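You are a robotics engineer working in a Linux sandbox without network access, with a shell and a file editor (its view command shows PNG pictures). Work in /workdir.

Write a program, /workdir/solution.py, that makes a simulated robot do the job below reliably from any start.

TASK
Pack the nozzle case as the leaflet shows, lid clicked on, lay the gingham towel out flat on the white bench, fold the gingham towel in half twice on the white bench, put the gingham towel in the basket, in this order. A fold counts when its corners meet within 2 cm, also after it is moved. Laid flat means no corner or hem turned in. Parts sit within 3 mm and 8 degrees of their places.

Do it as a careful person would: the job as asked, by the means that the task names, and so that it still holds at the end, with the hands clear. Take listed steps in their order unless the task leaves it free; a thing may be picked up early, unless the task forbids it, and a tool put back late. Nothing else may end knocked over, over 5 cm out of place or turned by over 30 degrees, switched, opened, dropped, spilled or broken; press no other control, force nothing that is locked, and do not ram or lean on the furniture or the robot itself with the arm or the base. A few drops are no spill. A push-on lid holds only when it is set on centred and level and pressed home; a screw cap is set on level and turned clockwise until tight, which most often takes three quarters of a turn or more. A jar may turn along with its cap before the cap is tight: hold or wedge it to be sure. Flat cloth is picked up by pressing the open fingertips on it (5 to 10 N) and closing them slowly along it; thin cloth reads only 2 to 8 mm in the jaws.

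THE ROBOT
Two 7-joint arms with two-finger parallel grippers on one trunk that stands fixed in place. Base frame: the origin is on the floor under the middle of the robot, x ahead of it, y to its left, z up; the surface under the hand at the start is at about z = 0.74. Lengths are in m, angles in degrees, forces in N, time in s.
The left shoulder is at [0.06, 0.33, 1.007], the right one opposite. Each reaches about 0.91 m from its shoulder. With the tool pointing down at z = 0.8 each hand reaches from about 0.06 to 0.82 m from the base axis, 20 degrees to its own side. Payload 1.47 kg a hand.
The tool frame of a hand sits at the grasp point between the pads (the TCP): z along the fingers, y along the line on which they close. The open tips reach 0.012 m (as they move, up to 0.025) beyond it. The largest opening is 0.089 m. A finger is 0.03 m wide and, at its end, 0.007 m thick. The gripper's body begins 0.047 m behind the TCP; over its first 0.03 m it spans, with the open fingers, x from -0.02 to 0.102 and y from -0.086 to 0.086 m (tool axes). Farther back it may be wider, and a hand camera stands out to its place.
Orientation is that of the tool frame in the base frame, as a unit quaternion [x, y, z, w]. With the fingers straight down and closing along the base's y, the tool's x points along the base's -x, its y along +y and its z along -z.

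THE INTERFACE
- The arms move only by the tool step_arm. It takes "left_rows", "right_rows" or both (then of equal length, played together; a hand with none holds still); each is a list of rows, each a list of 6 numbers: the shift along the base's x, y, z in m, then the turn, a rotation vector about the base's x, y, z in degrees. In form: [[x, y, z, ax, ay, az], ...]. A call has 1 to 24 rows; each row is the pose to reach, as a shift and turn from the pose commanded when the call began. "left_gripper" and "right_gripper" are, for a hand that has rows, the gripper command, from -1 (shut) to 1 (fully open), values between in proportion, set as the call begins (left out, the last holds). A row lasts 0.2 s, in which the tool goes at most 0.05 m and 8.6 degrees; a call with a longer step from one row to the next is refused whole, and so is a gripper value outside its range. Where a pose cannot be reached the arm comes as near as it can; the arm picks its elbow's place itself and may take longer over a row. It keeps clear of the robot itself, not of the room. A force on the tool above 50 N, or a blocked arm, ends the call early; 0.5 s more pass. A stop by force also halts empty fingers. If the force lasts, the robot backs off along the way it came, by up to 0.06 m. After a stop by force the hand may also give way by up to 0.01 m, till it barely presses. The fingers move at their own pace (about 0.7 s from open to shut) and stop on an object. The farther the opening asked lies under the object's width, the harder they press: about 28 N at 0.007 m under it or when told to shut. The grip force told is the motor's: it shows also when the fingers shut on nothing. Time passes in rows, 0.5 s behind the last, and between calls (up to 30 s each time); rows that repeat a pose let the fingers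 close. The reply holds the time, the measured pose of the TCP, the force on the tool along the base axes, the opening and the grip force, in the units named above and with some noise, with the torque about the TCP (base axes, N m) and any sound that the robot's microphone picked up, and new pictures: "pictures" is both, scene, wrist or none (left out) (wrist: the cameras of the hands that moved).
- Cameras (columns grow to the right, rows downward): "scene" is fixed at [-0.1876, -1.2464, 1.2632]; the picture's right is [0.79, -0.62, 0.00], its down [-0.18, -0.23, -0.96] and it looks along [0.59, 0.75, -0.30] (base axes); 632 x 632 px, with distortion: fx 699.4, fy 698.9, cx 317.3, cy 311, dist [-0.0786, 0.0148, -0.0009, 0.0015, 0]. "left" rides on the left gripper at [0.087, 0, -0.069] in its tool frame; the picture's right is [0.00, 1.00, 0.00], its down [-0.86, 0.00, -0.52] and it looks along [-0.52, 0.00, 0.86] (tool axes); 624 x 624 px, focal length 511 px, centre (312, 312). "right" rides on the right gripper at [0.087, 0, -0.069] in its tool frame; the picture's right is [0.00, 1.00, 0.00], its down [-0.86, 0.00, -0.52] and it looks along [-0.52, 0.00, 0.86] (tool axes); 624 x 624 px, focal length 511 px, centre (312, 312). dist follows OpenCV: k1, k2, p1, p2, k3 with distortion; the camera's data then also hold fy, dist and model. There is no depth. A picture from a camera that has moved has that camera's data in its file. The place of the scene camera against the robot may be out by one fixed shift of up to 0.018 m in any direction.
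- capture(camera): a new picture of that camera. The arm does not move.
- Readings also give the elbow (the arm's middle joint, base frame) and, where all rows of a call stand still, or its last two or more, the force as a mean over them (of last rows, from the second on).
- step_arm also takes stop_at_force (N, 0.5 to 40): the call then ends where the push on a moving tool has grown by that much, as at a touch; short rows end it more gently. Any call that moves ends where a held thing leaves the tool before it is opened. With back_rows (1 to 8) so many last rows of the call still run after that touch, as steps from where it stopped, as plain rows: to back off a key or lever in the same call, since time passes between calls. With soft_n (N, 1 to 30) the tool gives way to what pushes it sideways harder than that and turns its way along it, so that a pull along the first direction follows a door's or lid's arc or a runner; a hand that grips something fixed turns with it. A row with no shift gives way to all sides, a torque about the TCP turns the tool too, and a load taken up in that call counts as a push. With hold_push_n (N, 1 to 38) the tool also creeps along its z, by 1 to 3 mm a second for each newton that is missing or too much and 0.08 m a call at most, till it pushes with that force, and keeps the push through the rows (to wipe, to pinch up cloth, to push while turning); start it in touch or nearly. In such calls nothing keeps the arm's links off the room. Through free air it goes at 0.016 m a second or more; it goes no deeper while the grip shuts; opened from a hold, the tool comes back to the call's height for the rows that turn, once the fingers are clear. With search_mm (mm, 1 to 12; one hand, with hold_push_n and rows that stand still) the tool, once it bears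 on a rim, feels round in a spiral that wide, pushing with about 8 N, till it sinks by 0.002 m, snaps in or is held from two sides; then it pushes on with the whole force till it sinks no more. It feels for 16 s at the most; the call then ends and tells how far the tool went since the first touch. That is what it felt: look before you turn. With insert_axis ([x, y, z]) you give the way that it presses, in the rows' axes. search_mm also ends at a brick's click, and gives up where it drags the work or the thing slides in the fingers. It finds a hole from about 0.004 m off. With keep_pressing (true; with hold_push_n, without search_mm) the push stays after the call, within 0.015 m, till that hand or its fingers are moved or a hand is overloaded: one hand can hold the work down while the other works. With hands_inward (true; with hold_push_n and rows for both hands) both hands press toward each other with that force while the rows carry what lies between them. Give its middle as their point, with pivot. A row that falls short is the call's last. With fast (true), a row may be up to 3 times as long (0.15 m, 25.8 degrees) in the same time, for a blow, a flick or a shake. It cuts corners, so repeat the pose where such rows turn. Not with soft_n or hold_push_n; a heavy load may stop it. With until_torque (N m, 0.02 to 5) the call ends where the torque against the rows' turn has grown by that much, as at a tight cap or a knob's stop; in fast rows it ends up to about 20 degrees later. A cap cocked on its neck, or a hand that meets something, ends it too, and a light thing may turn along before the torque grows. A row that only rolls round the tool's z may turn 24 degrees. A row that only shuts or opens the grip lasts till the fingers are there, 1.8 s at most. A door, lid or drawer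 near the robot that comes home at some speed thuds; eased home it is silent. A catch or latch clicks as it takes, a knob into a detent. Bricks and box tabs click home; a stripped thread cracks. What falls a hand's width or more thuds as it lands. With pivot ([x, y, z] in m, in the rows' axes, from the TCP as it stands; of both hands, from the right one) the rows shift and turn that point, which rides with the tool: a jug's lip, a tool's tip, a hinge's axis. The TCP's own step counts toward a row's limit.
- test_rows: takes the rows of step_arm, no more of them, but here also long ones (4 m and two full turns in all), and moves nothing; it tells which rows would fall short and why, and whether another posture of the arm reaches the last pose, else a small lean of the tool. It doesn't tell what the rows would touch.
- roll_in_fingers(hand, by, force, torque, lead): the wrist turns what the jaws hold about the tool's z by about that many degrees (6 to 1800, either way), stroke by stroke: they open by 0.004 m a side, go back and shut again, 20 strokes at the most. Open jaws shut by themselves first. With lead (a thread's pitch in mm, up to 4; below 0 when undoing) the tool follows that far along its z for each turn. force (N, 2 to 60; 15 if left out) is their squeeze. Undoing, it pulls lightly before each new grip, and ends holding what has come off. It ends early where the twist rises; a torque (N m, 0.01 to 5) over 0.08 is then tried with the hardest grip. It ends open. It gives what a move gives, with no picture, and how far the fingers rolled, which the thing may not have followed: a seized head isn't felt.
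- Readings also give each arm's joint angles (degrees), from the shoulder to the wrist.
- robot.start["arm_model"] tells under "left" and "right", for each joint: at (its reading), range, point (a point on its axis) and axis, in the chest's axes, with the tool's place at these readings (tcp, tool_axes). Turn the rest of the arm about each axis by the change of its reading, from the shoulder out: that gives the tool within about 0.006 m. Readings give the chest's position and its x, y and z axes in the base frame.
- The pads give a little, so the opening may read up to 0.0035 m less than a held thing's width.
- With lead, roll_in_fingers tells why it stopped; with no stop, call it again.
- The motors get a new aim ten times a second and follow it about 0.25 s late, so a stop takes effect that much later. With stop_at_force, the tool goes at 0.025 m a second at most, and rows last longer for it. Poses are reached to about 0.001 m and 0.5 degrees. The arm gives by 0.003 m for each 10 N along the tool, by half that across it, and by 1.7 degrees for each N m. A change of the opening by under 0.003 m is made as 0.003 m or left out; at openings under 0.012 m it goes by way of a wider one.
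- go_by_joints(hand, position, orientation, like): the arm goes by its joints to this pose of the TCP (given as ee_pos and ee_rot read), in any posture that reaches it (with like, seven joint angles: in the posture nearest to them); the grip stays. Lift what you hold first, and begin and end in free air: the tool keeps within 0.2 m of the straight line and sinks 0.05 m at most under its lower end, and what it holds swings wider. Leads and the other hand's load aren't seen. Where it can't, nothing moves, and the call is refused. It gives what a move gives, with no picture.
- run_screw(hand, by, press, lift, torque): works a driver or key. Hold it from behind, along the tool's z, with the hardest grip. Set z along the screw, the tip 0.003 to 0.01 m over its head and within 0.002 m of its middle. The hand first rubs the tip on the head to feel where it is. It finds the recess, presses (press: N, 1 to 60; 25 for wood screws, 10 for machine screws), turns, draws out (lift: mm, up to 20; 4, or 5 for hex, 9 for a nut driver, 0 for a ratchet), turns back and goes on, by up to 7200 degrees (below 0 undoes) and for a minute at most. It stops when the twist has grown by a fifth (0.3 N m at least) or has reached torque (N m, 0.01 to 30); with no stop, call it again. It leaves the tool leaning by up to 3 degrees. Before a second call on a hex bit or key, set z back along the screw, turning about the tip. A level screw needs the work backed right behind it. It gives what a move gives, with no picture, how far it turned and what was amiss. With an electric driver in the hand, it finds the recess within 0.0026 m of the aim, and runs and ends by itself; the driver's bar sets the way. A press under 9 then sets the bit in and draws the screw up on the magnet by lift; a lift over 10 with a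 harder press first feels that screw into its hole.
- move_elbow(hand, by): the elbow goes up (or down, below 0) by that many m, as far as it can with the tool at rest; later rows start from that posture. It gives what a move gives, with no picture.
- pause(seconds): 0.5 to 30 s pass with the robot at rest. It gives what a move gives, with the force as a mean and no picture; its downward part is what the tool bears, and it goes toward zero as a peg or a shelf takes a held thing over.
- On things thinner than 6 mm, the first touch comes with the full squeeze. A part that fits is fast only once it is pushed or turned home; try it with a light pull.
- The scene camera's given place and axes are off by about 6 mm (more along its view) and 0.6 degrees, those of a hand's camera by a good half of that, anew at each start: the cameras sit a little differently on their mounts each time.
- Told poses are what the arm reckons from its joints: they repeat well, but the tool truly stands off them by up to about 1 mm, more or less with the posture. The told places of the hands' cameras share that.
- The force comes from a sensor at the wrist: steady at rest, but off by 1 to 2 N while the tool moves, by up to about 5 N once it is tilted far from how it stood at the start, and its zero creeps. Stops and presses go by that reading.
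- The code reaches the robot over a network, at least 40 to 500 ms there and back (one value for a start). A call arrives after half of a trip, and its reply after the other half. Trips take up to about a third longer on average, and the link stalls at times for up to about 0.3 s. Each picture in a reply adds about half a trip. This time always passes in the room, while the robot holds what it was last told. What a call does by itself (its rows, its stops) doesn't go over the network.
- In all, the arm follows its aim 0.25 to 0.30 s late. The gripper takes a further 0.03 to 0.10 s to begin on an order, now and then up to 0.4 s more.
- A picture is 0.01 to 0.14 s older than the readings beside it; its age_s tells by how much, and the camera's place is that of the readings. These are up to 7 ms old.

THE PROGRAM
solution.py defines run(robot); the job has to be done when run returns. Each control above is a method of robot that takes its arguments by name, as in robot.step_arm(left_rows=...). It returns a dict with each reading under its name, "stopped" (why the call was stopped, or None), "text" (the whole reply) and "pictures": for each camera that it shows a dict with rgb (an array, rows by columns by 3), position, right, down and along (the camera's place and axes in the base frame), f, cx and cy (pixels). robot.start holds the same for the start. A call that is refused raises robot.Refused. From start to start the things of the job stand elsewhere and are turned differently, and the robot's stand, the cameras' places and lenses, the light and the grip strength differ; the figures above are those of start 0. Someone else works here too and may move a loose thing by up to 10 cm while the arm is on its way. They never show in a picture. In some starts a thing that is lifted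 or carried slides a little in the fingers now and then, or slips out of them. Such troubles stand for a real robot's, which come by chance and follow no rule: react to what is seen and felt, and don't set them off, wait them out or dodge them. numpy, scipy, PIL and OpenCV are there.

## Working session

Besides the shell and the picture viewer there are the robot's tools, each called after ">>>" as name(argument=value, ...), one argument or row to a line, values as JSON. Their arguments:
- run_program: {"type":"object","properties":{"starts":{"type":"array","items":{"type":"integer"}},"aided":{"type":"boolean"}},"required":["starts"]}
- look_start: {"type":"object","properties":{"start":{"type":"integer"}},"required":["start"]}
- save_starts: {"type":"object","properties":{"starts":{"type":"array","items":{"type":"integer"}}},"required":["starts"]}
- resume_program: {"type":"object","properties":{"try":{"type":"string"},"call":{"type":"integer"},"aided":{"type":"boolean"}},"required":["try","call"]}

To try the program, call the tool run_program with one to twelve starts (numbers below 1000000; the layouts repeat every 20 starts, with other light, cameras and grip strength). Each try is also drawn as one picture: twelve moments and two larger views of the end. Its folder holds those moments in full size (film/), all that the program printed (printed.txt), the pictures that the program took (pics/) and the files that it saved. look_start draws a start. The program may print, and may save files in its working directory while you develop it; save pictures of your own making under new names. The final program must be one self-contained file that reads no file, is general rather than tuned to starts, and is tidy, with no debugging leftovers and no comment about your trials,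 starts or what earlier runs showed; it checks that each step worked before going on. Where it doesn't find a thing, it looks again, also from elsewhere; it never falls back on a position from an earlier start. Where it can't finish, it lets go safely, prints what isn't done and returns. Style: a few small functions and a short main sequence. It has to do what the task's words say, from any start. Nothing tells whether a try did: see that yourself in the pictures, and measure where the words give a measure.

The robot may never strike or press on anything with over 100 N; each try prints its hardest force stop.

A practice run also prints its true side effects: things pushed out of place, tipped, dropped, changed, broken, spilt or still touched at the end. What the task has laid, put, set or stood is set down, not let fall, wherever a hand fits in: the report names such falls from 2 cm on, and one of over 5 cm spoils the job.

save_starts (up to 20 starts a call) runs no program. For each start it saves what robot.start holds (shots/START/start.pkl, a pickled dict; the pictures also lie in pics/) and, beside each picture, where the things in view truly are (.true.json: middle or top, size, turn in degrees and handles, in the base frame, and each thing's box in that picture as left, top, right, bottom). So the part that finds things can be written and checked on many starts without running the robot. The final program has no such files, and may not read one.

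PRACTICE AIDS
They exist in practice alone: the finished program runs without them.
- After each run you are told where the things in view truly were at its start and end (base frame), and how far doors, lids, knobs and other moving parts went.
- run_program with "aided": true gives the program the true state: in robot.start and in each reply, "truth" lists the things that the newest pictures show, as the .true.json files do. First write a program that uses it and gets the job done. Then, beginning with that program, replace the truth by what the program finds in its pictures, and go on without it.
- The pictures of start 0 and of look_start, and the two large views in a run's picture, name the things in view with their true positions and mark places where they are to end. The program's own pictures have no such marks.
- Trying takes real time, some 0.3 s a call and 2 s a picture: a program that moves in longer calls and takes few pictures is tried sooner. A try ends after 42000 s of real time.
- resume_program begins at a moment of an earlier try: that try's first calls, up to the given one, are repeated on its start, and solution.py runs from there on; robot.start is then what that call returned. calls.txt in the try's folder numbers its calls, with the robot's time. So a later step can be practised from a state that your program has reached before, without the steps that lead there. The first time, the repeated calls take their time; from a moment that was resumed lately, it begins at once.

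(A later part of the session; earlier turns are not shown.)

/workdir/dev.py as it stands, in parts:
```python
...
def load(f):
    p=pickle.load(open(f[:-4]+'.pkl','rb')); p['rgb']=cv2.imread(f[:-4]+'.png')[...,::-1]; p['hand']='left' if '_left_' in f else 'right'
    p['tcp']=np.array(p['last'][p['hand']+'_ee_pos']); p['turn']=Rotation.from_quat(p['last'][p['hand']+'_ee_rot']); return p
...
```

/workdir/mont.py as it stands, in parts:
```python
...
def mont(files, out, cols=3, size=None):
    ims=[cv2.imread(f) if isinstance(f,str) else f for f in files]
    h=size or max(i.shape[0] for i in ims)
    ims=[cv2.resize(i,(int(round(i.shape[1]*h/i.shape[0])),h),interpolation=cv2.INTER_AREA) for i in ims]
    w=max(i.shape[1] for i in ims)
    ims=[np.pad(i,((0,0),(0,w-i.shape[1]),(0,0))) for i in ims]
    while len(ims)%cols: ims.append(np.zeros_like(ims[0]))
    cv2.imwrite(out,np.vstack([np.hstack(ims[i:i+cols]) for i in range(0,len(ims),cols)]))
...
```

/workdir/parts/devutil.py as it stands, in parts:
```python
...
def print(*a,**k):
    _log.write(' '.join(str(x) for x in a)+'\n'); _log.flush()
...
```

>>> run_program(
  starts=[1301,1303,1304,1305,1306,1308,1309,1312,1313,1314,1315,1319],
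)

```text
start 1301: the program ran to its end; ended at 725 s after 422 calls; force stops 0; side effects: none; picture: runs/060_start1301/film.png
truly, at the start (base frame, m): nozzle case middle [0.554, -0.339, 0.76], turned -91.0 degrees; large piping nozzle middle [0.471, -0.272, 0.764], turned -91.0 degrees; large piping nozzle middle [0.405, -0.314, 0.764], turned -91.0 degrees; large piping nozzle middle [0.469, -0.358, 0.764], turned -91.0 degrees; large piping nozzle middle [0.402, -0.4, 0.764], turned -91.0 degrees; small piping nozzle middle [0.406, -0.271, 0.759], turned -91.0 degrees; small piping nozzle middle [0.47, -0.315, 0.759], turned -91.0 degrees; small piping nozzle middle [0.404, -0.357, 0.759], turned -91.0 degrees; small piping nozzle middle [0.467, -0.401, 0.759], turned -91.0 degrees; nozzle case lid middle [0.639, -0.341, 0.769], turned -91.0 degrees; gingham towel middle [0.504, 0.023, 0.762], its own corners [[0.491, 0.047, 0.741], [0.573, -0.1, 0.745], [0.424, -0.082, 0.741], [0.467, 0.193, 0.761]], 21% lying open; white bench top [0.646, 0.045, 0.74], turned -90.0 degrees; basket top [0.504, 0.457, 0.745], turned -90.0 degrees; draining tray middle [0.514, -0.338, 0.744], turned -91.0 degrees; nozzle leaflet middle [0.842, 0.038, 0.873], turned -80.0 degrees
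truly, at the end (base frame, m): nozzle case middle [0.558, -0.336, 0.76], turned -91.0 degrees; large piping nozzle middle [0.571, -0.281, 0.776], turned -90.0 degrees; large piping nozzle middle [0.569, -0.392, 0.776], turned -91.0 degrees; large piping nozzle middle [0.569, -0.355, 0.776], turned -91.0 degrees; small piping nozzle middle [0.545, -0.281, 0.771], turned -91.0 degrees; small piping nozzle middle [0.544, -0.355, 0.771], turned -91.0 degrees; small piping nozzle middle [0.543, -0.392, 0.771], turned -91.0 degrees; nozzle case lid middle [0.558, -0.336, 0.776], turned -91.0 degrees; gingham towel middle [0.588, 0.05, 0.743], its own corners [[0.644, 0.328, 0.747], [0.444, -0.037, 0.741], [0.647, -0.213, 0.751], [0.406, 0.128, 0.741]], 59% lying open; white bench top [0.646, 0.045, 0.74], turned -90.0 degrees; draining tray middle [0.516, -0.338, 0.744], turned -91.0 degrees; basket middle [0.504, 0.457, 0.762], turned -90.0 degrees; nozzle leaflet middle [0.842, 0.038, 0.873], turned -80.0 degrees; purple t-shirt middle [0.803, 0.457, 0.776], its own corners (two of the hem, then the upper outer ends) [[0.81, 0.377, 0.745], [0.8, 0.45, 0.745], [0.901, 0.506, 0.745], [0.728, 0.401, 0.745]], the middle of its top edge [0.826, 0.541, 0.749], 21% lying open; washing tub middle [0.813, 0.454, 0.782], turned 1.0 degrees
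Stopped: the towel does not lie flat. Not done: fold it twice, put it in the basket.

start 1303: the program ran to its end; ended at 575 s after 346 calls; force stops 0; side effects: none; picture: runs/060_start1303/film.png
truly, at the start (base frame, m): nozzle case middle [0.501, -0.38, 0.76], turned -90.0 degrees; large piping nozzle middle [0.416, -0.316, 0.764], turned -90.0 degrees; large piping nozzle middle [0.351, -0.359, 0.764], turned -90.0 degrees; large piping nozzle middle [0.416, -0.402, 0.764], turned -90.0 degrees; large piping nozzle middle [0.351, -0.445, 0.764], turned -90.0 degrees; small piping nozzle middle [0.351, -0.316, 0.759], turned -90.0 degrees; small piping nozzle middle [0.416, -0.359, 0.759], turned -90.0 degrees; small piping nozzle middle [0.351, -0.402, 0.759], turned -90.0 degrees; small piping nozzle middle [0.416, -0.445, 0.759], turned -90.0 degrees; nozzle case lid middle [0.586, -0.38, 0.769], turned -90.0 degrees; gingham towel middle [0.454, -0.027, 0.762], its own corners [[0.441, -0.003, 0.741], [0.523, -0.15, 0.745], [0.374, -0.132, 0.741], [0.417, 0.143, 0.761]], 21% lying open; white bench top [0.596, -0.005, 0.74], turned -90.0 degrees; basket top [0.452, 0.423, 0.745], turned -82.0 degrees; draining tray middle [0.461, -0.38, 0.744], turned -90.0 degrees; nozzle leaflet middle [0.792, 0.028, 0.873], turned -95.0 degrees
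truly, at the end (base frame, m): nozzle case middle [0.508, -0.379, 0.76], turned -90.0 degrees; large piping nozzle middle [0.52, -0.323, 0.776], turned -89.0 degrees; large piping nozzle middle [0.52, -0.36, 0.776], turned -86.0 degrees; large piping nozzle middle [0.519, -0.397, 0.776], turned -88.0 degrees; large piping nozzle middle [0.519, -0.434, 0.776], turned -90.0 degrees; small piping nozzle middle [0.494, -0.323, 0.771], turned -91.0 degrees; small piping nozzle middle [0.494, -0.361, 0.771], turned -90.0 degrees; small piping nozzle middle [0.494, -0.397, 0.771], turned -89.0 degrees; small piping nozzle middle [0.493, -0.434, 0.771], turned -90.0 degrees; nozzle case lid middle [0.508, -0.379, 0.776], turned -90.0 degrees; gingham towel middle [0.445, 0.409, 0.749], its own corners [[0.565, 0.349, 0.746], [0.56, 0.344, 0.746], [0.566, 0.343, 0.749], [0.566, 0.35, 0.755]], 26% lying open; white bench top [0.596, -0.005, 0.74], turned -90.0 degrees; basket top [0.452, 0.423, 0.745], turned -82.0 degrees; draining tray middle [0.464, -0.38, 0.744], turned -90.0 degrees; basket middle [0.452, 0.423, 0.762], turned -82.0 degrees
The case is packed and shut, and the towel lies folded in the basket.

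start 1304: the program ran to its end; ended at 560 s after 314 calls; force stops 0; side effects: none; picture: runs/060_start1304/film.png
truly, at the start (base frame, m): nozzle case middle [0.503, -0.43, 0.76], turned -88.0 degrees; large piping nozzle middle [0.416, -0.369, 0.764], turned -88.0 degrees; large piping nozzle middle [0.353, -0.414, 0.764], turned -88.0 degrees; large piping nozzle middle [0.419, -0.455, 0.764], turned -88.0 degrees; large piping nozzle middle [0.356, -0.5, 0.764], turned -88.0 degrees; small piping nozzle middle [0.351, -0.371, 0.759], turned -88.0 degrees; small piping nozzle middle [0.418, -0.412, 0.759], turned -88.0 degrees; small piping nozzle middle [0.354, -0.457, 0.759], turned -88.0 degrees; small piping nozzle middle [0.421, -0.498, 0.759], turned -88.0 degrees; nozzle case lid middle [0.588, -0.427, 0.769], turned -88.0 degrees; gingham towel middle [0.454, -0.077, 0.762], its own corners [[0.441, -0.052, 0.741], [0.523, -0.2, 0.745], [0.374, -0.182, 0.741], [0.417, 0.093, 0.761]], 21% lying open; white bench top [0.596, -0.055, 0.74], turned -90.0 degrees; basket top [0.484, 0.351, 0.745], turned -87.0 degrees; nozzle leaflet middle [0.756, -0.03, 0.873], turned -81.0 degrees
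truly, at the end (base frame, m): nozzle case middle [0.511, -0.432, 0.76], turned -89.0 degrees; large piping nozzle middle [0.523, -0.45, 0.776], turned -88.0 degrees; large piping nozzle middle [0.524, -0.487, 0.776], turned -88.0 degrees; small piping nozzle middle [0.497, -0.489, 0.771], turned -88.0 degrees; nozzle case lid middle [0.511, -0.432, 0.776], turned -89.0 degrees; gingham towel middle [0.479, 0.338, 0.749], its own corners [[0.589, 0.263, 0.746], [0.587, 0.258, 0.746], [0.59, 0.257, 0.754], [0.591, 0.267, 0.76]], 26% lying open; white bench top [0.596, -0.055, 0.74], turned -90.0 degrees; basket top [0.484, 0.351, 0.745], turned -87.0 degrees; draining tray middle [0.467, -0.433, 0.744], turned -88.0 degrees; basket middle [0.484, 0.351, 0.762], turned -87.0 degrees
The case is packed and shut, and the towel lies folded in the basket.

start 1305: the program ran to its end; ended at 541 s after 312 calls; force stops 0; side effects: none; picture: runs/060_start1305/film.png
truly, at the start (base frame, m): nozzle case middle [0.551, -0.38, 0.76], turned -90.0 degrees; large piping nozzle middle [0.466, -0.315, 0.764], turned -90.0 degrees; large piping nozzle middle [0.401, -0.358, 0.764], turned -90.0 degrees; large piping nozzle middle [0.466, -0.401, 0.764], turned -90.0 degrees; large piping nozzle middle [0.401, -0.444, 0.764], turned -90.0 degrees; small piping nozzle middle [0.401, -0.315, 0.759], turned -90.0 degrees; small piping nozzle middle [0.466, -0.358, 0.759], turned -90.0 degrees; small piping nozzle middle [0.401, -0.401, 0.759], turned -90.0 degrees; small piping nozzle middle [0.466, -0.444, 0.759], turned -90.0 degrees; nozzle case lid middle [0.636, -0.38, 0.769], turned -90.0 degrees; gingham towel middle [0.504, -0.027, 0.762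], its own corners [[0.491, -0.002, 0.741], [0.573, -0.15, 0.745], [0.424, -0.132, 0.741], [0.467, 0.143, 0.761]], 21% lying open; white bench top [0.646, -0.005, 0.74], turned -90.0 degrees; draining tray middle [0.511, -0.38, 0.744], turned -90.0 degrees
truly, at the end (base frame, m): nozzle case middle [0.559, -0.379, 0.76], turned -91.0 degrees; large piping nozzle middle [0.572, -0.323, 0.776], turned -89.0 degrees; large piping nozzle middle [0.57, -0.397, 0.776], turned -87.0 degrees; large piping nozzle middle [0.571, -0.36, 0.776], turned -88.0 degrees; large piping nozzle middle [0.57, -0.435, 0.776], turned -90.0 degrees; small piping nozzle middle [0.546, -0.36, 0.771], turned -90.0 degrees; small piping nozzle middle [0.546, -0.323, 0.771], turned -90.0 degrees; small piping nozzle middle [0.544, -0.434, 0.771], turned -90.0 degrees; small piping nozzle middle [0.545, -0.397, 0.771], turned -90.0 degrees; nozzle case lid middle [0.559, -0.379, 0.776], turned -91.0 degrees; gingham towel middle [0.494, 0.411, 0.749], its own corners [[0.598, 0.332, 0.747], [0.596, 0.327, 0.747], [0.601, 0.326, 0.756], [0.61, 0.339, 0.757]], 26% lying open; white bench top [0.646, -0.005, 0.74], turned -90.0 degrees; basket top [0.498, 0.42, 0.745], turned -88.0 degrees; draining tray middle [0.515, -0.38, 0.744], turned -90.0 degrees; basket middle [0.498, 0.42, 0.762], turned -88.0 degrees
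The case is packed and shut, and the towel lies folded in the basket.

start 1306: the program ran to its end; ended at 820 s after 478 calls; force stops 0; side effects: none; picture: runs/060_start1306/film.png
truly, at the start (base frame, m): nozzle case middle [0.503, -0.208, 0.76], turned -94.0 degrees; large piping nozzle middle [0.423, -0.138, 0.764], turned -94.0 degrees; large piping nozzle middle [0.355, -0.177, 0.764], turned -94.0 degrees; large piping nozzle middle [0.417, -0.224, 0.764], turned -94.0 degrees; large piping nozzle middle [0.35, -0.263, 0.764], turned -94.0 degrees; small piping nozzle middle [0.358, -0.134, 0.759], turned -94.0 degrees; small piping nozzle middle [0.42, -0.181, 0.759], turned -94.0 degrees; small piping nozzle middle [0.352, -0.22, 0.759], turned -94.0 degrees; small piping nozzle middle [0.415, -0.267, 0.759], turned -94.0 degrees; nozzle case lid middle [0.588, -0.213, 0.769], turned -94.0 degrees; gingham towel middle [0.454, 0.123, 0.762], its own corners [[0.441, 0.147, 0.741], [0.523, 0.0, 0.745], [0.374, 0.018, 0.741], [0.417, 0.293, 0.761]], 21% lying open; white bench top [0.596, 0.145, 0.74], turned -90.0 degrees; basket top [0.476, 0.564, 0.745], turned -90.0 degrees; draining tray middle [0.464, -0.205, 0.744], turned -94.0 degrees; nozzle leaflet middle [0.773, 0.165, 0.873], turned -100.0 degrees
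truly, at the end (base frame, m): nozzle case middle [0.513, -0.205, 0.76], turned -93.0 degrees; nozzle case lid middle [0.513, -0.205, 0.776], turned -93.0 degrees; gingham towel middle [0.449, 0.179, 0.743], its own corners [[0.561, 0.105, 0.741], [0.559, 0.099, 0.741], [0.562, 0.1, 0.748], [0.576, 0.129, 0.754]], 28% lying open; white bench top [0.596, 0.145, 0.74], turned -90.0 degrees; basket top [0.476, 0.564, 0.745], turned -90.0 degrees; draining tray middle [0.467, -0.204, 0.744], turned -94.0 degrees; nozzle leaflet middle [0.773, 0.165, 0.873], turned -100.0 degrees; basket middle [0.476, 0.564, 0.762], turned -90.0 degrees
Stopped: the towel does not come along. Not done: put it in the basket.

start 1308: the program ran to its end; ended at 563 s after 346 calls; force stops 0; side effects: none; picture: runs/060_start1308/film.png
truly, at the start (base frame, m): nozzle case middle [0.501, -0.28, 0.76], turned -90.0 degrees; large piping nozzle middle [0.416, -0.216, 0.764], turned -90.0 degrees; large piping nozzle middle [0.351, -0.259, 0.764], turned -90.0 degrees; large piping nozzle middle [0.416, -0.302, 0.764], turned -90.0 degrees; large piping nozzle middle [0.351, -0.345, 0.764], turned -90.0 degrees; small piping nozzle middle [0.351, -0.216, 0.759], turned -90.0 degrees; small piping nozzle middle [0.416, -0.259, 0.759], turned -90.0 degrees; small piping nozzle middle [0.351, -0.302, 0.759], turned -90.0 degrees; small piping nozzle middle [0.416, -0.345, 0.759], turned -90.0 degrees; nozzle case lid middle [0.586, -0.28, 0.769], turned -90.0 degrees; gingham towel middle [0.454, 0.073, 0.762], its own corners [[0.441, 0.097, 0.741], [0.523, -0.05, 0.745], [0.374, -0.032, 0.741], [0.417, 0.243, 0.761]], 21% lying open; white bench top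 [0.596, 0.095, 0.74], turned -90.0 degrees; draining tray middle [0.461, -0.28, 0.744], turned -90.0 degrees; nozzle leaflet middle [0.785, 0.098, 0.873], turned -98.0 degrees
truly, at the end (base frame, m): nozzle case middle [0.505, -0.279, 0.76], turned -89.0 degrees; large piping nozzle middle [0.516, -0.223, 0.776], turned -89.0 degrees; large piping nozzle middle [0.517, -0.297, 0.776], turned -86.0 degrees; large piping nozzle middle [0.516, -0.26, 0.776], turned -85.0 degrees; large piping nozzle middle [0.518, -0.334, 0.776], turned -89.0 degrees; small piping nozzle middle [0.491, -0.298, 0.771], turned -89.0 degrees; small piping nozzle middle [0.491, -0.26, 0.771], turned -88.0 degrees; small piping nozzle middle [0.49, -0.224, 0.771], turned -89.0 degrees; small piping nozzle middle [0.492, -0.335, 0.771], turned -90.0 degrees; nozzle case lid middle [0.505, -0.279, 0.776], turned -89.0 degrees; gingham towel middle [0.416, 0.471, 0.749], its own corners [[0.519, 0.389, 0.746], [0.52, 0.382, 0.746], [0.521, 0.382, 0.749], [0.521, 0.389, 0.756]], 26% lying open; white bench top [0.596, 0.095, 0.74], turned -90.0 degrees; basket top [0.427, 0.479, 0.745], turned -92.0 degrees; draining tray middle [0.461, -0.282, 0.744], turned -89.0 degrees; basket middle [0.427, 0.479, 0.762], turned -92.0 degrees
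The case is packed and shut, and the towel lies folded in the basket.

start 1309: the program ran to its end; ended at 605 s after 318 calls; force stops 0; side effects: none; picture: runs/060_start1309/film.png
truly, at the start (base frame, m): nozzle case middle [0.552, -0.368, 0.76], turned -88.0 degrees; large piping nozzle middle [0.465, -0.306, 0.764], turned -88.0 degrees; large piping nozzle middle [0.401, -0.352, 0.764], turned -88.0 degrees; large piping nozzle middle [0.468, -0.392, 0.764], turned -88.0 degrees; large piping nozzle middle [0.405, -0.438, 0.764], turned -88.0 degrees; small piping nozzle middle [0.4, -0.309, 0.759], turned -88.0 degrees; small piping nozzle middle [0.466, -0.349, 0.759], turned -88.0 degrees; small piping nozzle middle [0.403, -0.395, 0.759], turned -88.0 degrees; small piping nozzle middle [0.47, -0.435, 0.759], turned -88.0 degrees; nozzle case lid middle [0.637, -0.364, 0.769], turned -88.0 degrees; gingham towel middle [0.504, -0.027, 0.762], its own corners [[0.491, -0.003, 0.741], [0.573, -0.15, 0.745], [0.424, -0.132, 0.741], [0.467, 0.143, 0.761]], 21% lying open; white bench top [0.646, -0.005, 0.74], turned -90.0 degrees; draining tray middle [0.512, -0.369, 0.744], turned -88.0 degrees; nozzle leaflet middle [0.817, 0.024, 0.873], turned -92.0 degrees; basket middle [0.512, 0.389, 0.762], turned -90.0 degrees
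truly, at the end (base frame, m): nozzle case middle [0.558, -0.366, 0.76], turned -88.0 degrees; large piping nozzle middle [0.568, -0.311, 0.776], turned -85.0 degrees; large piping nozzle middle [0.569, -0.347, 0.776], turned -83.0 degrees; large piping nozzle middle [0.571, -0.384, 0.776], turned -86.0 degrees; large piping nozzle middle [0.572, -0.421, 0.776], turned -88.0 degrees; small piping nozzle middle [0.543, -0.349, 0.771], turned -88.0 degrees; small piping nozzle middle [0.542, -0.312, 0.771], turned -88.0 degrees; small piping nozzle middle [0.545, -0.385, 0.771], turned -88.0 degrees; small piping nozzle middle [0.546, -0.422, 0.771], turned -88.0 degrees; nozzle case lid middle [0.558, -0.366, 0.776], turned -88.0 degrees; gingham towel middle [0.509, 0.38, 0.749], its own corners [[0.617, 0.3, 0.746], [0.617, 0.299, 0.751], [0.616, 0.297, 0.752], [0.617, 0.303, 0.76]], 25% lying open; white bench top [0.646, -0.005, 0.74], turned -90.0 degrees; basket top [0.512, 0.389, 0.745], turned -90.0 degrees; draining tray middle [0.514, -0.369, 0.744], turned -88.0 degrees; basket middle [0.512, 0.389, 0.762], turned -90.0 degrees
The case is packed and shut, and the towel lies folded in the basket.

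start 1312: the program ran to its end; ended at 669 s after 413 calls; force stops 0; side effects: none; picture: runs/060_start1312/film.png
truly, at the start (base frame, m): nozzle case middle [0.605, -0.347, 0.76], turned -91.0 degrees; large piping nozzle middle [0.521, -0.281, 0.764], turned -91.0 degrees; large piping nozzle middle [0.455, -0.323, 0.764], turned -91.0 degrees; large piping nozzle middle [0.52, -0.367, 0.764], turned -91.0 degrees; large piping nozzle middle [0.454, -0.409, 0.764], turned -91.0 degrees; small piping nozzle middle [0.456, -0.28, 0.759], turned -91.0 degrees; small piping nozzle middle [0.52, -0.324, 0.759], turned -91.0 degrees; small piping nozzle middle [0.455, -0.366, 0.759], turned -91.0 degrees; small piping nozzle middle [0.519, -0.41, 0.759], turned -91.0 degrees; nozzle case lid middle [0.69, -0.348, 0.769], turned -91.0 degrees; gingham towel middle [0.554, -0.027, 0.762], its own corners [[0.541, -0.003, 0.741], [0.623, -0.15, 0.745], [0.474, -0.132, 0.741], [0.517, 0.143, 0.761]], 21% lying open; white bench top [0.696, -0.005, 0.74], turned -90.0 degrees; basket top [0.534, 0.402, 0.745], turned -83.0 degrees; draining tray middle [0.565, -0.346, 0.744], turned -91.0 degrees
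truly, at the end (base frame, m): nozzle case middle [0.612, -0.346, 0.76], turned -92.0 degrees; large piping nozzle middle [0.625, -0.291, 0.776], turned -92.0 degrees; large piping nozzle middle [0.623, -0.366, 0.776], turned -89.0 degrees; large piping nozzle middle [0.624, -0.327, 0.776], turned -90.0 degrees; large piping nozzle middle [0.622, -0.401, 0.776], turned -89.0 degrees; small piping nozzle middle [0.597, -0.364, 0.771], turned -89.0 degrees; small piping nozzle middle [0.598, -0.327, 0.771], turned -89.0 degrees; small piping nozzle middle [0.596, -0.4, 0.771], turned -100.0 degrees; small piping nozzle middle [0.6, -0.29, 0.771], turned -91.0 degrees; nozzle case lid middle [0.612, -0.346, 0.776], turned -92.0 degrees; gingham towel middle [0.528, 0.385, 0.75], its own corners [[0.643, 0.313, 0.748], [0.63, 0.301, 0.775], [0.644, 0.313, 0.754], [0.644, 0.341, 0.756]], 28% lying open; white bench top [0.696, -0.005, 0.74], turned -90.0 degrees; basket top [0.534, 0.402, 0.745], turned -83.0 degrees; draining tray middle [0.562, -0.346, 0.744], turned -91.0 degrees; basket middle [0.534, 0.402, 0.762], turned -83.0 degrees; nozzle leaflet middle [0.863, -0.004, 0.873], turned -85.0 degrees
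Stopped: the towel does not lie folded on the bench or in the basket. Not done: put it in the basket.

start 1313: the program ran to its end; ended at 720 s after 441 calls; force stops 0; side effects: none; picture: runs/060_start1313/film.png
truly, at the start (base frame, m): nozzle case middle [0.453, -0.385, 0.76], turned -93.0 degrees; large piping nozzle middle [0.372, -0.316, 0.764], turned -93.0 degrees; large piping nozzle middle [0.305, -0.355, 0.764], turned -93.0 degrees; large piping nozzle middle [0.367, -0.402, 0.764], turned -93.0 degrees; large piping nozzle middle [0.3, -0.441, 0.764], turned -93.0 degrees; small piping nozzle middle [0.307, -0.312, 0.759], turned -93.0 degrees; small piping nozzle middle [0.37, -0.359, 0.759], turned -93.0 degrees; small piping nozzle middle [0.302, -0.398, 0.759], turned -93.0 degrees; small piping nozzle middle [0.365, -0.445, 0.759], turned -93.0 degrees; nozzle case lid middle [0.538, -0.39, 0.769], turned -93.0 degrees; gingham towel middle [0.404, -0.027, 0.762], its own corners [[0.391, -0.002, 0.741], [0.473, -0.15, 0.745], [0.324, -0.132, 0.741], [0.367, 0.143, 0.761]], 21% lying open; white bench top [0.546, -0.005, 0.74], turned -90.0 degrees; nozzle leaflet middle [0.716, -0.041, 0.873], turned -84.0 degrees; draining tray middle [0.413, -0.383, 0.744], turned -93.0 degrees; basket middle [0.399, 0.371, 0.762], turned -89.0 degrees
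truly, at the end (base frame, m): nozzle case middle [0.469, -0.369, 0.76], turned -90.0 degrees; large piping nozzle middle [0.48, -0.313, 0.776], turned -87.0 degrees; large piping nozzle middle [0.481, -0.388, 0.776], turned -89.0 degrees; large piping nozzle middle [0.481, -0.351, 0.776], turned -81.0 degrees; large piping nozzle middle [0.48, -0.425, 0.776], turned -90.0 degrees; small piping nozzle middle [0.455, -0.313, 0.771], turned -90.0 degrees; small piping nozzle middle [0.455, -0.388, 0.771], turned -84.0 degrees; small piping nozzle middle [0.454, -0.35, 0.771], turned -89.0 degrees; small piping nozzle middle [0.455, -0.425, 0.771], turned -84.0 degrees; nozzle case lid middle [0.469, -0.369, 0.776], turned -90.0 degrees; gingham towel middle [0.467, 0.001, 0.746], its own corners [[0.393, 0.239, 0.741], [0.37, -0.076, 0.741], [0.519, -0.236, 0.762], [0.491, 0.172, 0.742]], 56% lying open; white bench top [0.546, -0.005, 0.74], turned -90.0 degrees; draining tray middle [0.422, -0.37, 0.744], turned -90.0 degrees; basket middle [0.399, 0.371, 0.762], turned -89.0 degrees; nozzle leaflet middle [0.716, -0.041, 0.873], turned -84.0 degrees; purple t-shirt middle [0.703, 0.413, 0.776], its own corners (two of the hem, then the upper outer ends) [[0.71, 0.334, 0.745], [0.701, 0.406, 0.745], [0.803, 0.462, 0.745], [0.628, 0.358, 0.745]], the middle of its top edge [0.728, 0.497, 0.749], 21% lying open
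Stopped: the towel does not lie flat. Not done: lay the towel flat, fold it twice, put it in the basket.

start 1314: the program ran to its end; ended at 690 s after 397 calls; force stops 0; side effects: none; picture: runs/060_start1314/film.png
truly, at the start (base frame, m): nozzle case middle [0.651, -0.28, 0.76], turned -90.0 degrees; large piping nozzle middle [0.566, -0.216, 0.764], turned -90.0 degrees; large piping nozzle middle [0.501, -0.259, 0.764], turned -90.0 degrees; large piping nozzle middle [0.566, -0.302, 0.764], turned -90.0 degrees; large piping nozzle middle [0.501, -0.345, 0.764], turned -90.0 degrees; small piping nozzle middle [0.501, -0.216, 0.759], turned -90.0 degrees; small piping nozzle middle [0.566, -0.259, 0.759], turned -90.0 degrees; small piping nozzle middle [0.501, -0.302, 0.759], turned -90.0 degrees; small piping nozzle middle [0.566, -0.345, 0.759], turned -90.0 degrees; nozzle case lid middle [0.736, -0.28, 0.769], turned -90.0 degrees; gingham towel middle [0.604, 0.073, 0.762], its own corners [[0.591, 0.097, 0.741], [0.673, -0.05, 0.745], [0.524, -0.032, 0.741], [0.567, 0.243, 0.761]], 21% lying open; white bench top [0.746, 0.095, 0.74], turned -90.0 degrees; basket top [0.591, 0.497, 0.745], turned -88.0 degrees; draining tray middle [0.611, -0.28, 0.744], turned -90.0 degrees
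truly, at the end (base frame, m): nozzle case middle [0.661, -0.278, 0.76], turned -89.0 degrees; large piping nozzle middle [0.671, -0.221, 0.776], turned -84.0 degrees; large piping nozzle middle [0.672, -0.295, 0.776], turned -88.0 degrees; large piping nozzle middle [0.672, -0.333, 0.776], turned -90.0 degrees; large piping nozzle middle [0.671, -0.258, 0.776], turned -87.0 degrees; small piping nozzle middle [0.645, -0.26, 0.771], turned -90.0 degrees; small piping nozzle middle [0.646, -0.296, 0.771], turned -89.0 degrees; small piping nozzle middle [0.647, -0.333, 0.771], turned -89.0 degrees; nozzle case lid middle [0.661, -0.278, 0.776], turned -89.0 degrees; gingham towel middle [0.588, 0.471, 0.75], its own corners [[0.686, 0.395, 0.783], [0.697, 0.422, 0.753], [0.696, 0.391, 0.758], [0.687, 0.39, 0.777]], 27% lying open; white bench top [0.746, 0.095, 0.74], turned -90.0 degrees; basket top [0.591, 0.498, 0.745], turned -88.0 degrees; draining tray middle [0.615, -0.28, 0.744], turned -90.0 degrees; basket middle [0.591, 0.498, 0.762], turned -88.0 degrees; nozzle leaflet middle [0.951, 0.118, 0.873], turned -86.0 degrees
Stopped: the towel does not lie folded on the bench or in the basket. Not done: put it in the basket.

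start 1315: the program ran to its end; ended at 688 s after 404 calls; force stops 0; side effects: none; picture: runs/060_start1315/film.png
truly, at the start (base frame, m): nozzle case middle [0.501, -0.28, 0.76], turned -90.0 degrees; large piping nozzle middle [0.416, -0.216, 0.764], turned -90.0 degrees; large piping nozzle middle [0.351, -0.259, 0.764], turned -90.0 degrees; large piping nozzle middle [0.416, -0.302, 0.764], turned -90.0 degrees; large piping nozzle middle [0.351, -0.345, 0.764], turned -90.0 degrees; small piping nozzle middle [0.351, -0.216, 0.759], turned -90.0 degrees; small piping nozzle middle [0.416, -0.259, 0.759], turned -90.0 degrees; small piping nozzle middle [0.351, -0.302, 0.759], turned -90.0 degrees; small piping nozzle middle [0.416, -0.345, 0.759], turned -90.0 degrees; nozzle case lid middle [0.586, -0.28, 0.769], turned -90.0 degrees; gingham towel middle [0.454, 0.073, 0.762], its own corners [[0.441, 0.097, 0.741], [0.523, -0.05, 0.745], [0.374, -0.032, 0.741], [0.417, 0.243, 0.761]], 21% lying open; white bench top [0.596, 0.095, 0.74], turned -90.0 degrees; draining tray middle [0.461, -0.28, 0.744], turned -90.0 degrees; nozzle leaflet middle [0.813, 0.062, 0.873], turned -88.0 degrees
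truly, at the end (base frame, m): nozzle case middle [0.509, -0.278, 0.76], turned -89.0 degrees; large piping nozzle middle [0.52, -0.259, 0.776], turned -85.0 degrees; large piping nozzle middle [0.52, -0.296, 0.776], turned -90.0 degrees; large piping nozzle middle [0.522, -0.334, 0.776], turned -89.0 degrees; small piping nozzle middle [0.496, -0.297, 0.771], turned -90.0 degrees; small piping nozzle middle [0.496, -0.334, 0.771], turned -92.0 degrees; nozzle case lid middle [0.509, -0.278, 0.776], turned -89.0 degrees; gingham towel middle [0.469, 0.486, 0.75], its own corners [[0.582, 0.414, 0.749], [0.573, 0.398, 0.753], [0.571, 0.399, 0.754], [0.524, 0.476, 0.761]], 26% lying open; basket top [0.471, 0.497, 0.745], turned -87.0 degrees; draining tray middle [0.464, -0.279, 0.744], turned -90.0 degrees; basket middle [0.471, 0.497, 0.762], turned -87.0 degrees
The case is packed and shut, and the towel lies folded in the basket.

start 1319: the program ran to its end; ended at 583 s after 318 calls; force stops 0; side effects: none; picture: runs/060_start1319/film.png
truly, at the start (base frame, m): nozzle case middle [0.5, -0.282, 0.76], turned -89.0 degrees; large piping nozzle middle [0.414, -0.219, 0.764], turned -89.0 degrees; large piping nozzle middle [0.35, -0.263, 0.764], turned -89.0 degrees; large piping nozzle middle [0.416, -0.305, 0.764], turned -89.0 degrees; large piping nozzle middle [0.352, -0.349, 0.764], turned -89.0 degrees; small piping nozzle middle [0.349, -0.22, 0.759], turned -89.0 degrees; small piping nozzle middle [0.415, -0.262, 0.759], turned -89.0 degrees; small piping nozzle middle [0.351, -0.306, 0.759], turned -89.0 degrees; small piping nozzle middle [0.417, -0.348, 0.759], turned -89.0 degrees; nozzle case lid middle [0.585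, -0.281, 0.769], turned -89.0 degrees; gingham towel middle [0.454, 0.073, 0.762], its own corners [[0.441, 0.097, 0.741], [0.523, -0.05, 0.745], [0.374, -0.032, 0.741], [0.417, 0.243, 0.761]], 21% lying open; white bench top [0.596, 0.095, 0.74], turned -90.0 degrees; draining tray middle [0.46, -0.283, 0.744], turned -89.0 degrees; nozzle leaflet middle [0.786, 0.125, 0.873], turned -101.0 degrees; basket middle [0.451, 0.504, 0.762], turned -91.0 degrees
truly, at the end (base frame, m): nozzle case middle [0.508, -0.278, 0.76], turned -88.0 degrees; large piping nozzle middle [0.518, -0.222, 0.776], turned -88.0 degrees; large piping nozzle middle [0.519, -0.259, 0.776], turned -92.0 degrees; large piping nozzle middle [0.521, -0.333, 0.776], turned -89.0 degrees; large piping nozzle middle [0.52, -0.296, 0.776], turned -86.0 degrees; small piping nozzle middle [0.493, -0.26, 0.771], turned -89.0 degrees; small piping nozzle middle [0.492, -0.223, 0.771], turned -90.0 degrees; small piping nozzle middle [0.494, -0.297, 0.771], turned -89.0 degrees; small piping nozzle middle [0.495, -0.334, 0.771], turned -91.0 degrees; nozzle case lid middle [0.508, -0.278, 0.776], turned -88.0 degrees; gingham towel middle [0.436, 0.49, 0.749], its own corners [[0.544, 0.409, 0.747], [0.534, 0.413, 0.756], [0.537, 0.409, 0.766], [0.543, 0.413, 0.767]], 25% lying open; white bench top [0.596, 0.095, 0.74], turned -90.0 degrees; basket top [0.451, 0.504, 0.745], turned -91.0 degrees; draining tray middle [0.463, -0.282, 0.744], turned -89.0 degrees; basket middle [0.451, 0.504, 0.762], turned -91.0 degrees
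The case is packed and shut, and the towel lies folded in the basket.
```

```bash
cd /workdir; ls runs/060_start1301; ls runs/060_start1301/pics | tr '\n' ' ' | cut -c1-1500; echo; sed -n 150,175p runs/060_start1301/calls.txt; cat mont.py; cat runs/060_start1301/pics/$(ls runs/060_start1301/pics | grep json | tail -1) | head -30
```

```text
calls.txt
film
film.png
pics
printed.txt
solution.py
000_left.json 000_left.png 000_right.json 000_right.png 000_scene.json 000_scene.png 004_right.json 004_right.png 007_right.json 007_right.png 010_right.json 010_right.png 017_right.json 017_right.png 026_right.json 026_right.png 028_right.json 028_right.png 036_right.json 036_right.png 045_right.json 045_right.png 047_right.json 047_right.png 055_right.json 055_right.png 063_right.json 063_right.png 066_right.json 066_right.png 073_right.json 073_right.png 081_right.json 081_right.png 084_right.json 084_right.png 092_right.json 092_right.png 100_right.json 100_right.png 103_right.json 103_right.png 110_right.json 110_right.png 118_right.json 118_right.png 120_right.json 120_right.png 127_right.json 127_right.png 135_right.json 135_right.png 138_right.json 138_right.png 144_right.json 144_right.png 152_right.json 152_right.png 155_right.json 155_right.png 157_right.json 157_right.png 159_right.json 159_right.png 166_right.json 166_right.png 186_left.json 186_left.png 190_left.json 190_left.png 193_left.json 193_left.png 193_right.json 193_right.png 214_left.json 214_left.png 224_left.json 224_left.png 228_left.json 228_left.png 228_right.json 228_right.png 249_left.json 249_left.png 264_left.json 264_left.png 274_left.json 274_left.png 278_left.json 278_left.png 287_left.json 287_left.png 293_left.json 293_left.png 293_right.json 293_right.png 308_left.json 308_left.png 312_left.json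 312_left.png 312_right.json 312_right.png 336_left.json 336_left.png 339_left.json 339_left.p

150 207.1 s step_arm
151 208.8 s step_arm
152 209.8 s step_arm
153 215.2 s step_arm
154 216.5 s step_arm
155 217.8 s move_elbow
156 218.6 s step_arm
157 219.6 s step_arm
158 220.8 s move_elbow
159 221.6 s step_arm
160 224.6 s step_arm
161 227.6 s step_arm
162 229.2 s step_arm
163 230.3 s step_arm
164 233.2 s step_arm
165 234.4 s step_arm
166 235.5 s step_arm
167 236.7 s step_arm
168 242.6 s step_arm
169 245.0 s step_arm
170 246.2 s step_arm
171 250.2 s step_arm
172 251.4 s step_arm
173 252.3 s step_arm
174 253.6 s step_arm
175 256.0 s step_arm
import sys, cv2, numpy as np
def mont(files, out, cols=3, size=None):
    ims=[cv2.imread(f) if isinstance(f,str) else f for f in files]
    h=size or max(i.shape[0] for i in ims)
    ims=[cv2.resize(i,(int(round(i.shape[1]*h/i.shape[0])),h),interpolation=cv2.INTER_AREA) for i in ims]
    w=max(i.shape[1] for i in ims)
    ims=[np.pad(i,((0,0),(0,w-i.shape[1]),(0,0))) for i in ims]
    while len(ims)%cols: ims.append(np.zeros_like(ims[0]))
    cv2.imwrite(out,np.vstack([np.hstack(ims[i:i+cols]) for i in range(0,len(ims),cols)]))
if __name__=='__main__':
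    mont(sys.argv[4:],sys.argv[1],int(sys.argv[2]),int(sys.argv[3]) or None)
{"position": [0.4067, 0.0494, 1.2997], "right": [0.0035, -1.0, 0.0041], "down": [-1.0, -0.0035, 0.0054], "along": [-0.0054, -0.0041, -1.0], "f": 510.8, "cx": 312.0, "cy": 312.0, "age_s": 0.026}
```

```bash
cd /workdir && cat > t_ov.py <<'E'
import sys,glob,json,cv2,numpy as np
from mont import mont
# t_ov.py out cols size RUNDIR... : all overview pictures of tries (left camera high up)
ims=[]
for d in sys.argv[4:]:
    d,_,first=d.partition(':')
    for f in sorted(glob.glob(f'runs/{d}/pics/*_left.json'),key=lambda f:int(f.split('/')[-1].split('_')[0])):
        j=json.load(open(f)); n=int(f.split('/')[-1].split('_')[0])
        if j['position'][2]>1.2 and n>int(first or 0):
            im=cv2.imread(f[:-5]+'.png')[40:470,40:584]; im=np.clip(im*(215/np.percentile(im,95)),0,255).astype(np.uint8)
            cv2.putText(im,d[-4:]+' %d'%n,(4,420),0,1.1,(255,0,0),3); ims.append(im)
mont(ims,sys.argv[1],int(sys.argv[2]),int(sys.argv[3])); print(len(ims))
E
python3 t_ov.py v/a.png 6 215 060_start1301 060_start1313
```

```text
51
```

View /workdir/v/a.png

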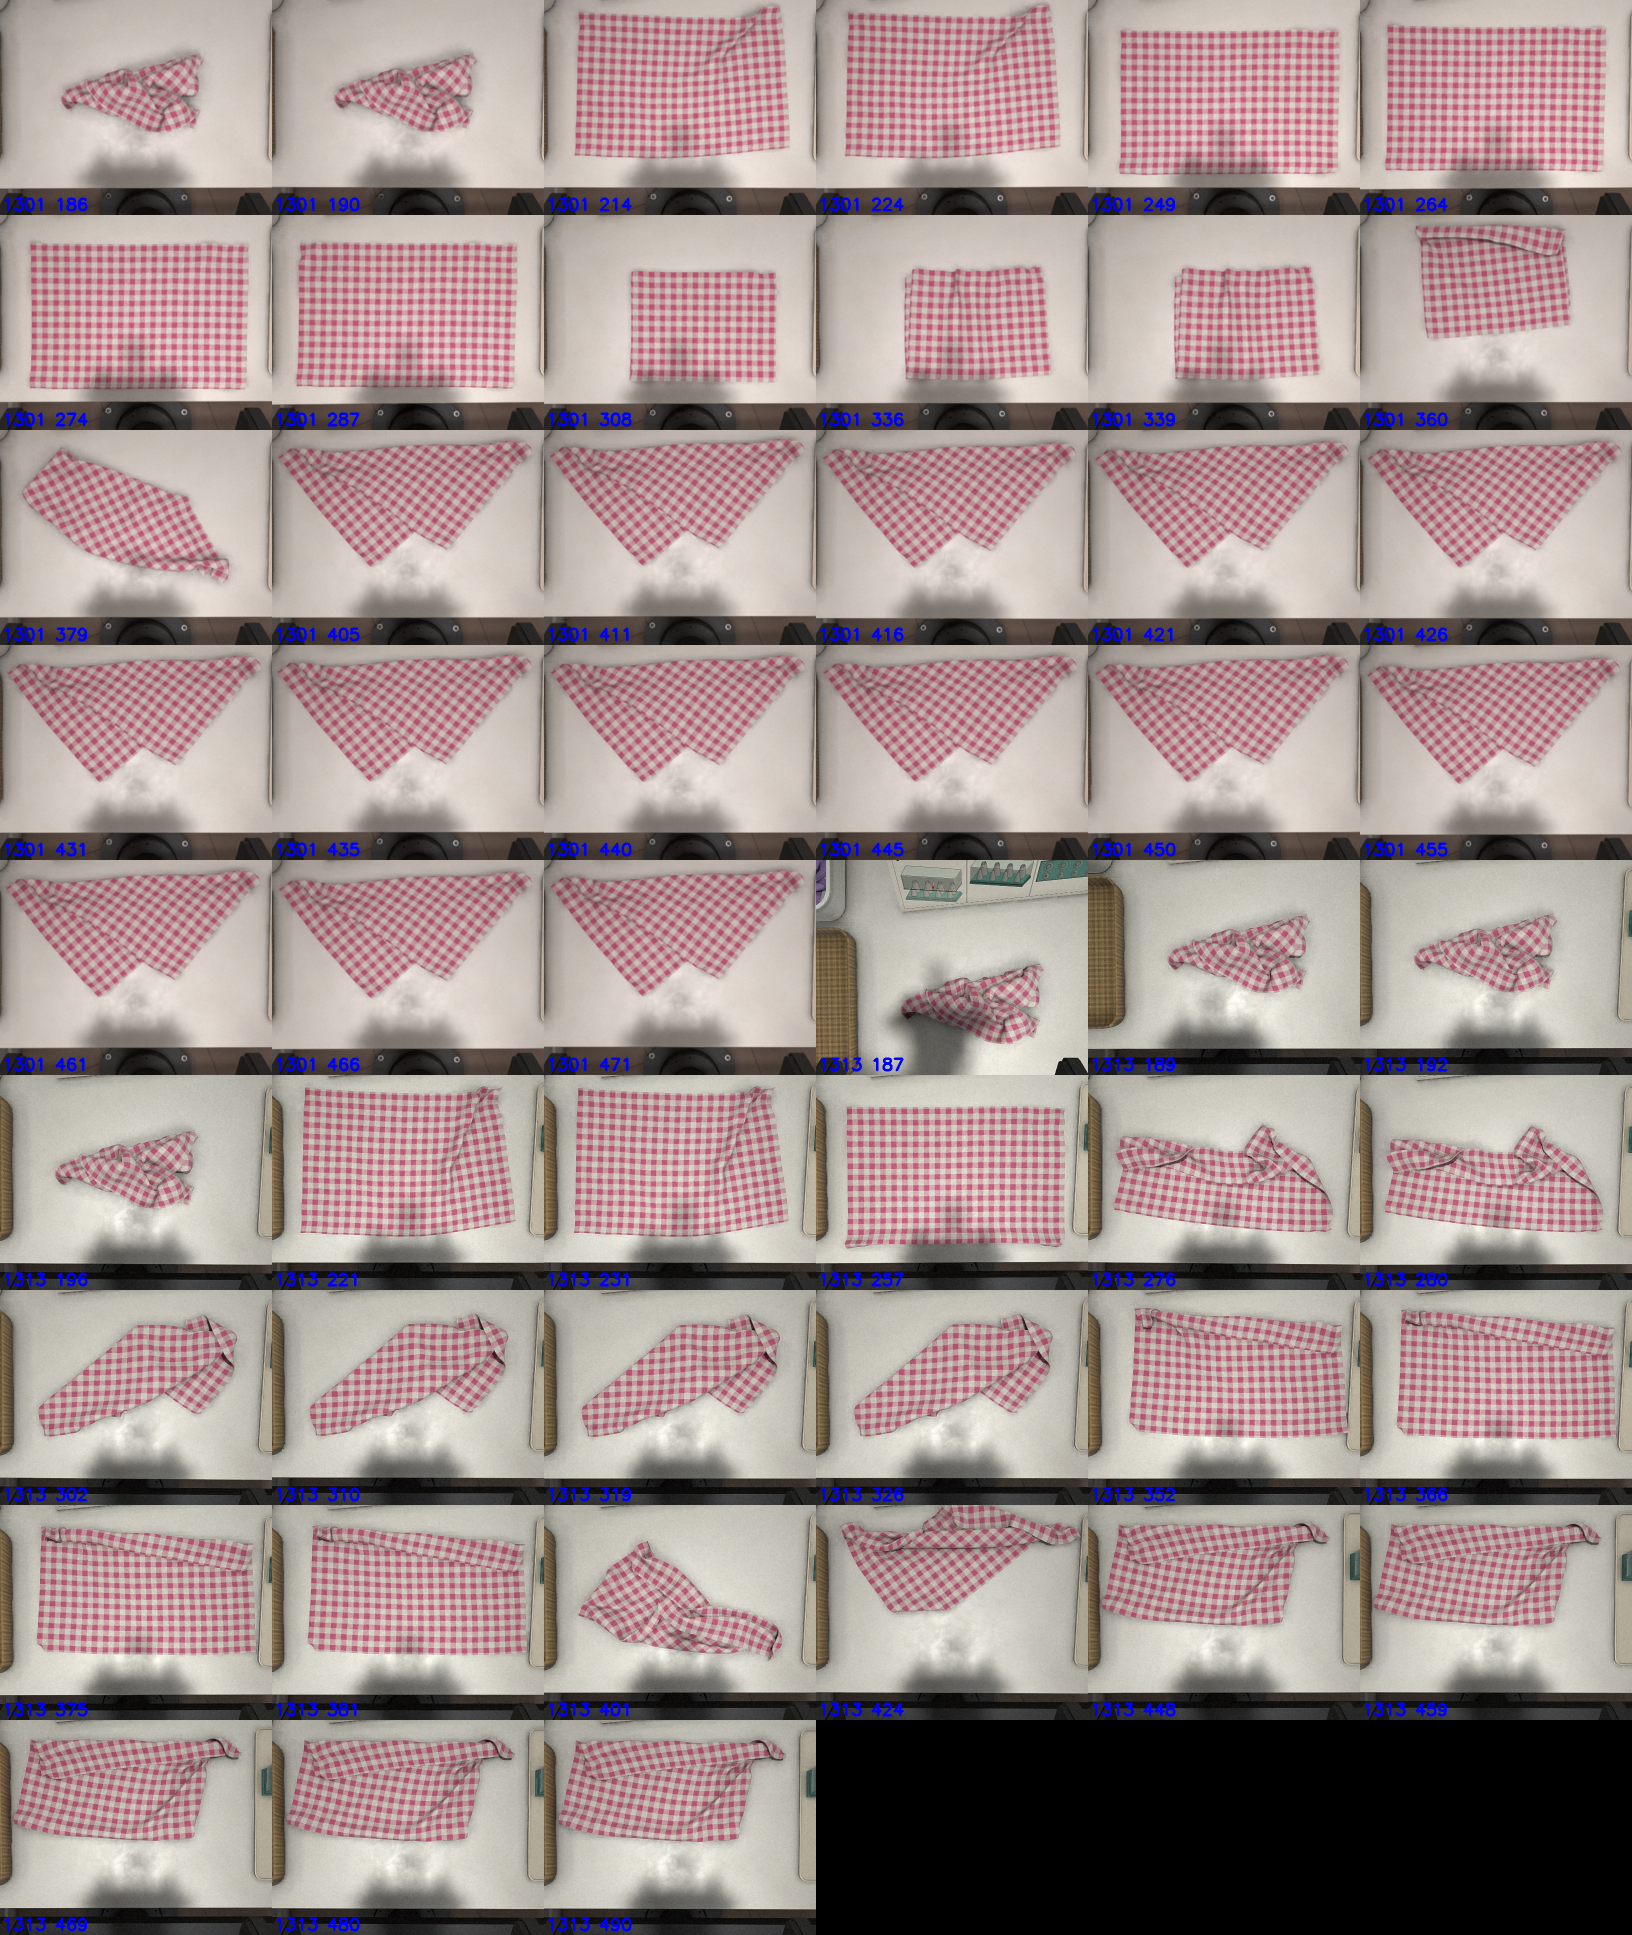

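```bash
cd /workdir && python3 t_ov.py v/a.png 8 170 060_start1306:200 060_start1312:200 060_start1314:200 060_start1315:200; sed -n 228,262p runs/060_start1313/calls.txt | tr '\n' ';'; ls runs/060_start1313/pics | grep png | tr '\n' ' ' | cut -c500-1100; ls runs/060_start1313/film
```

```text
87
228 345.2 s step_arm;229 347.8 s step_arm;230 349.6 s step_arm;231 351.0 s step_arm;232 352.0 s step_arm;233 355.4 s step_arm;234 356.4 s move_elbow;235 358.4 s go_by_joints;236 359.1 s step_arm;237 361.2 s step_arm;238 363.4 s step_arm;239 364.7 s move_elbow;240 365.5 s step_arm;241 367.8 s step_arm;242 370.4 s step_arm;243 372.0 s step_arm;244 373.1 s move_elbow;245 373.9 s step_arm;246 374.8 s move_elbow;247 377.4 s step_arm;248 378.6 s step_arm;249 379.8 s step_arm;250 381.0 s step_arm;251 386.8 s step_arm;252 387.8 s step_arm;253 389.6 s step_arm;254 390.5 s move_elbow;255 395.9 s step_arm;256 398.8 s step_arm;257 400.0 s step_arm;258 401.0 s step_arm;259 403.4 s step_arm;260 404.2 s step_arm;261 407.2 s step_arm;262 409.8 s step_arm; 196_left.png 199_left.png 199_right.png 221_left.png 231_left.png 234_left.png 234_right.png 257_left.png 276_left.png 280_left.png 283_left.png 283_right.png 302_left.png 305_left.png 305_right.png 310_left.png 314_left.png 314_right.png 319_left.png 322_left.png 322_right.png 326_left.png 330_left.png 330_right.png 352_left.png 355_left.png 366_left.png 375_left.png 381_left.png 384_left.png 384_right.png 401_left.png 404_left.png 404_right.png 424_left.png 428_left.png 428_right.png 448_left.png 451_left.png 451_right.png 459_left.png 462_left.png 462_right.png 469_left.png 473_left.png 473
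00_0s.png
01_33s.png
02_57s.png
03_90s.png
04_131s.png
05_163s.png
06_228s.png
07_288s.png
08_399s.png
09_552s.png
10_617s.png
11_720s.png
```

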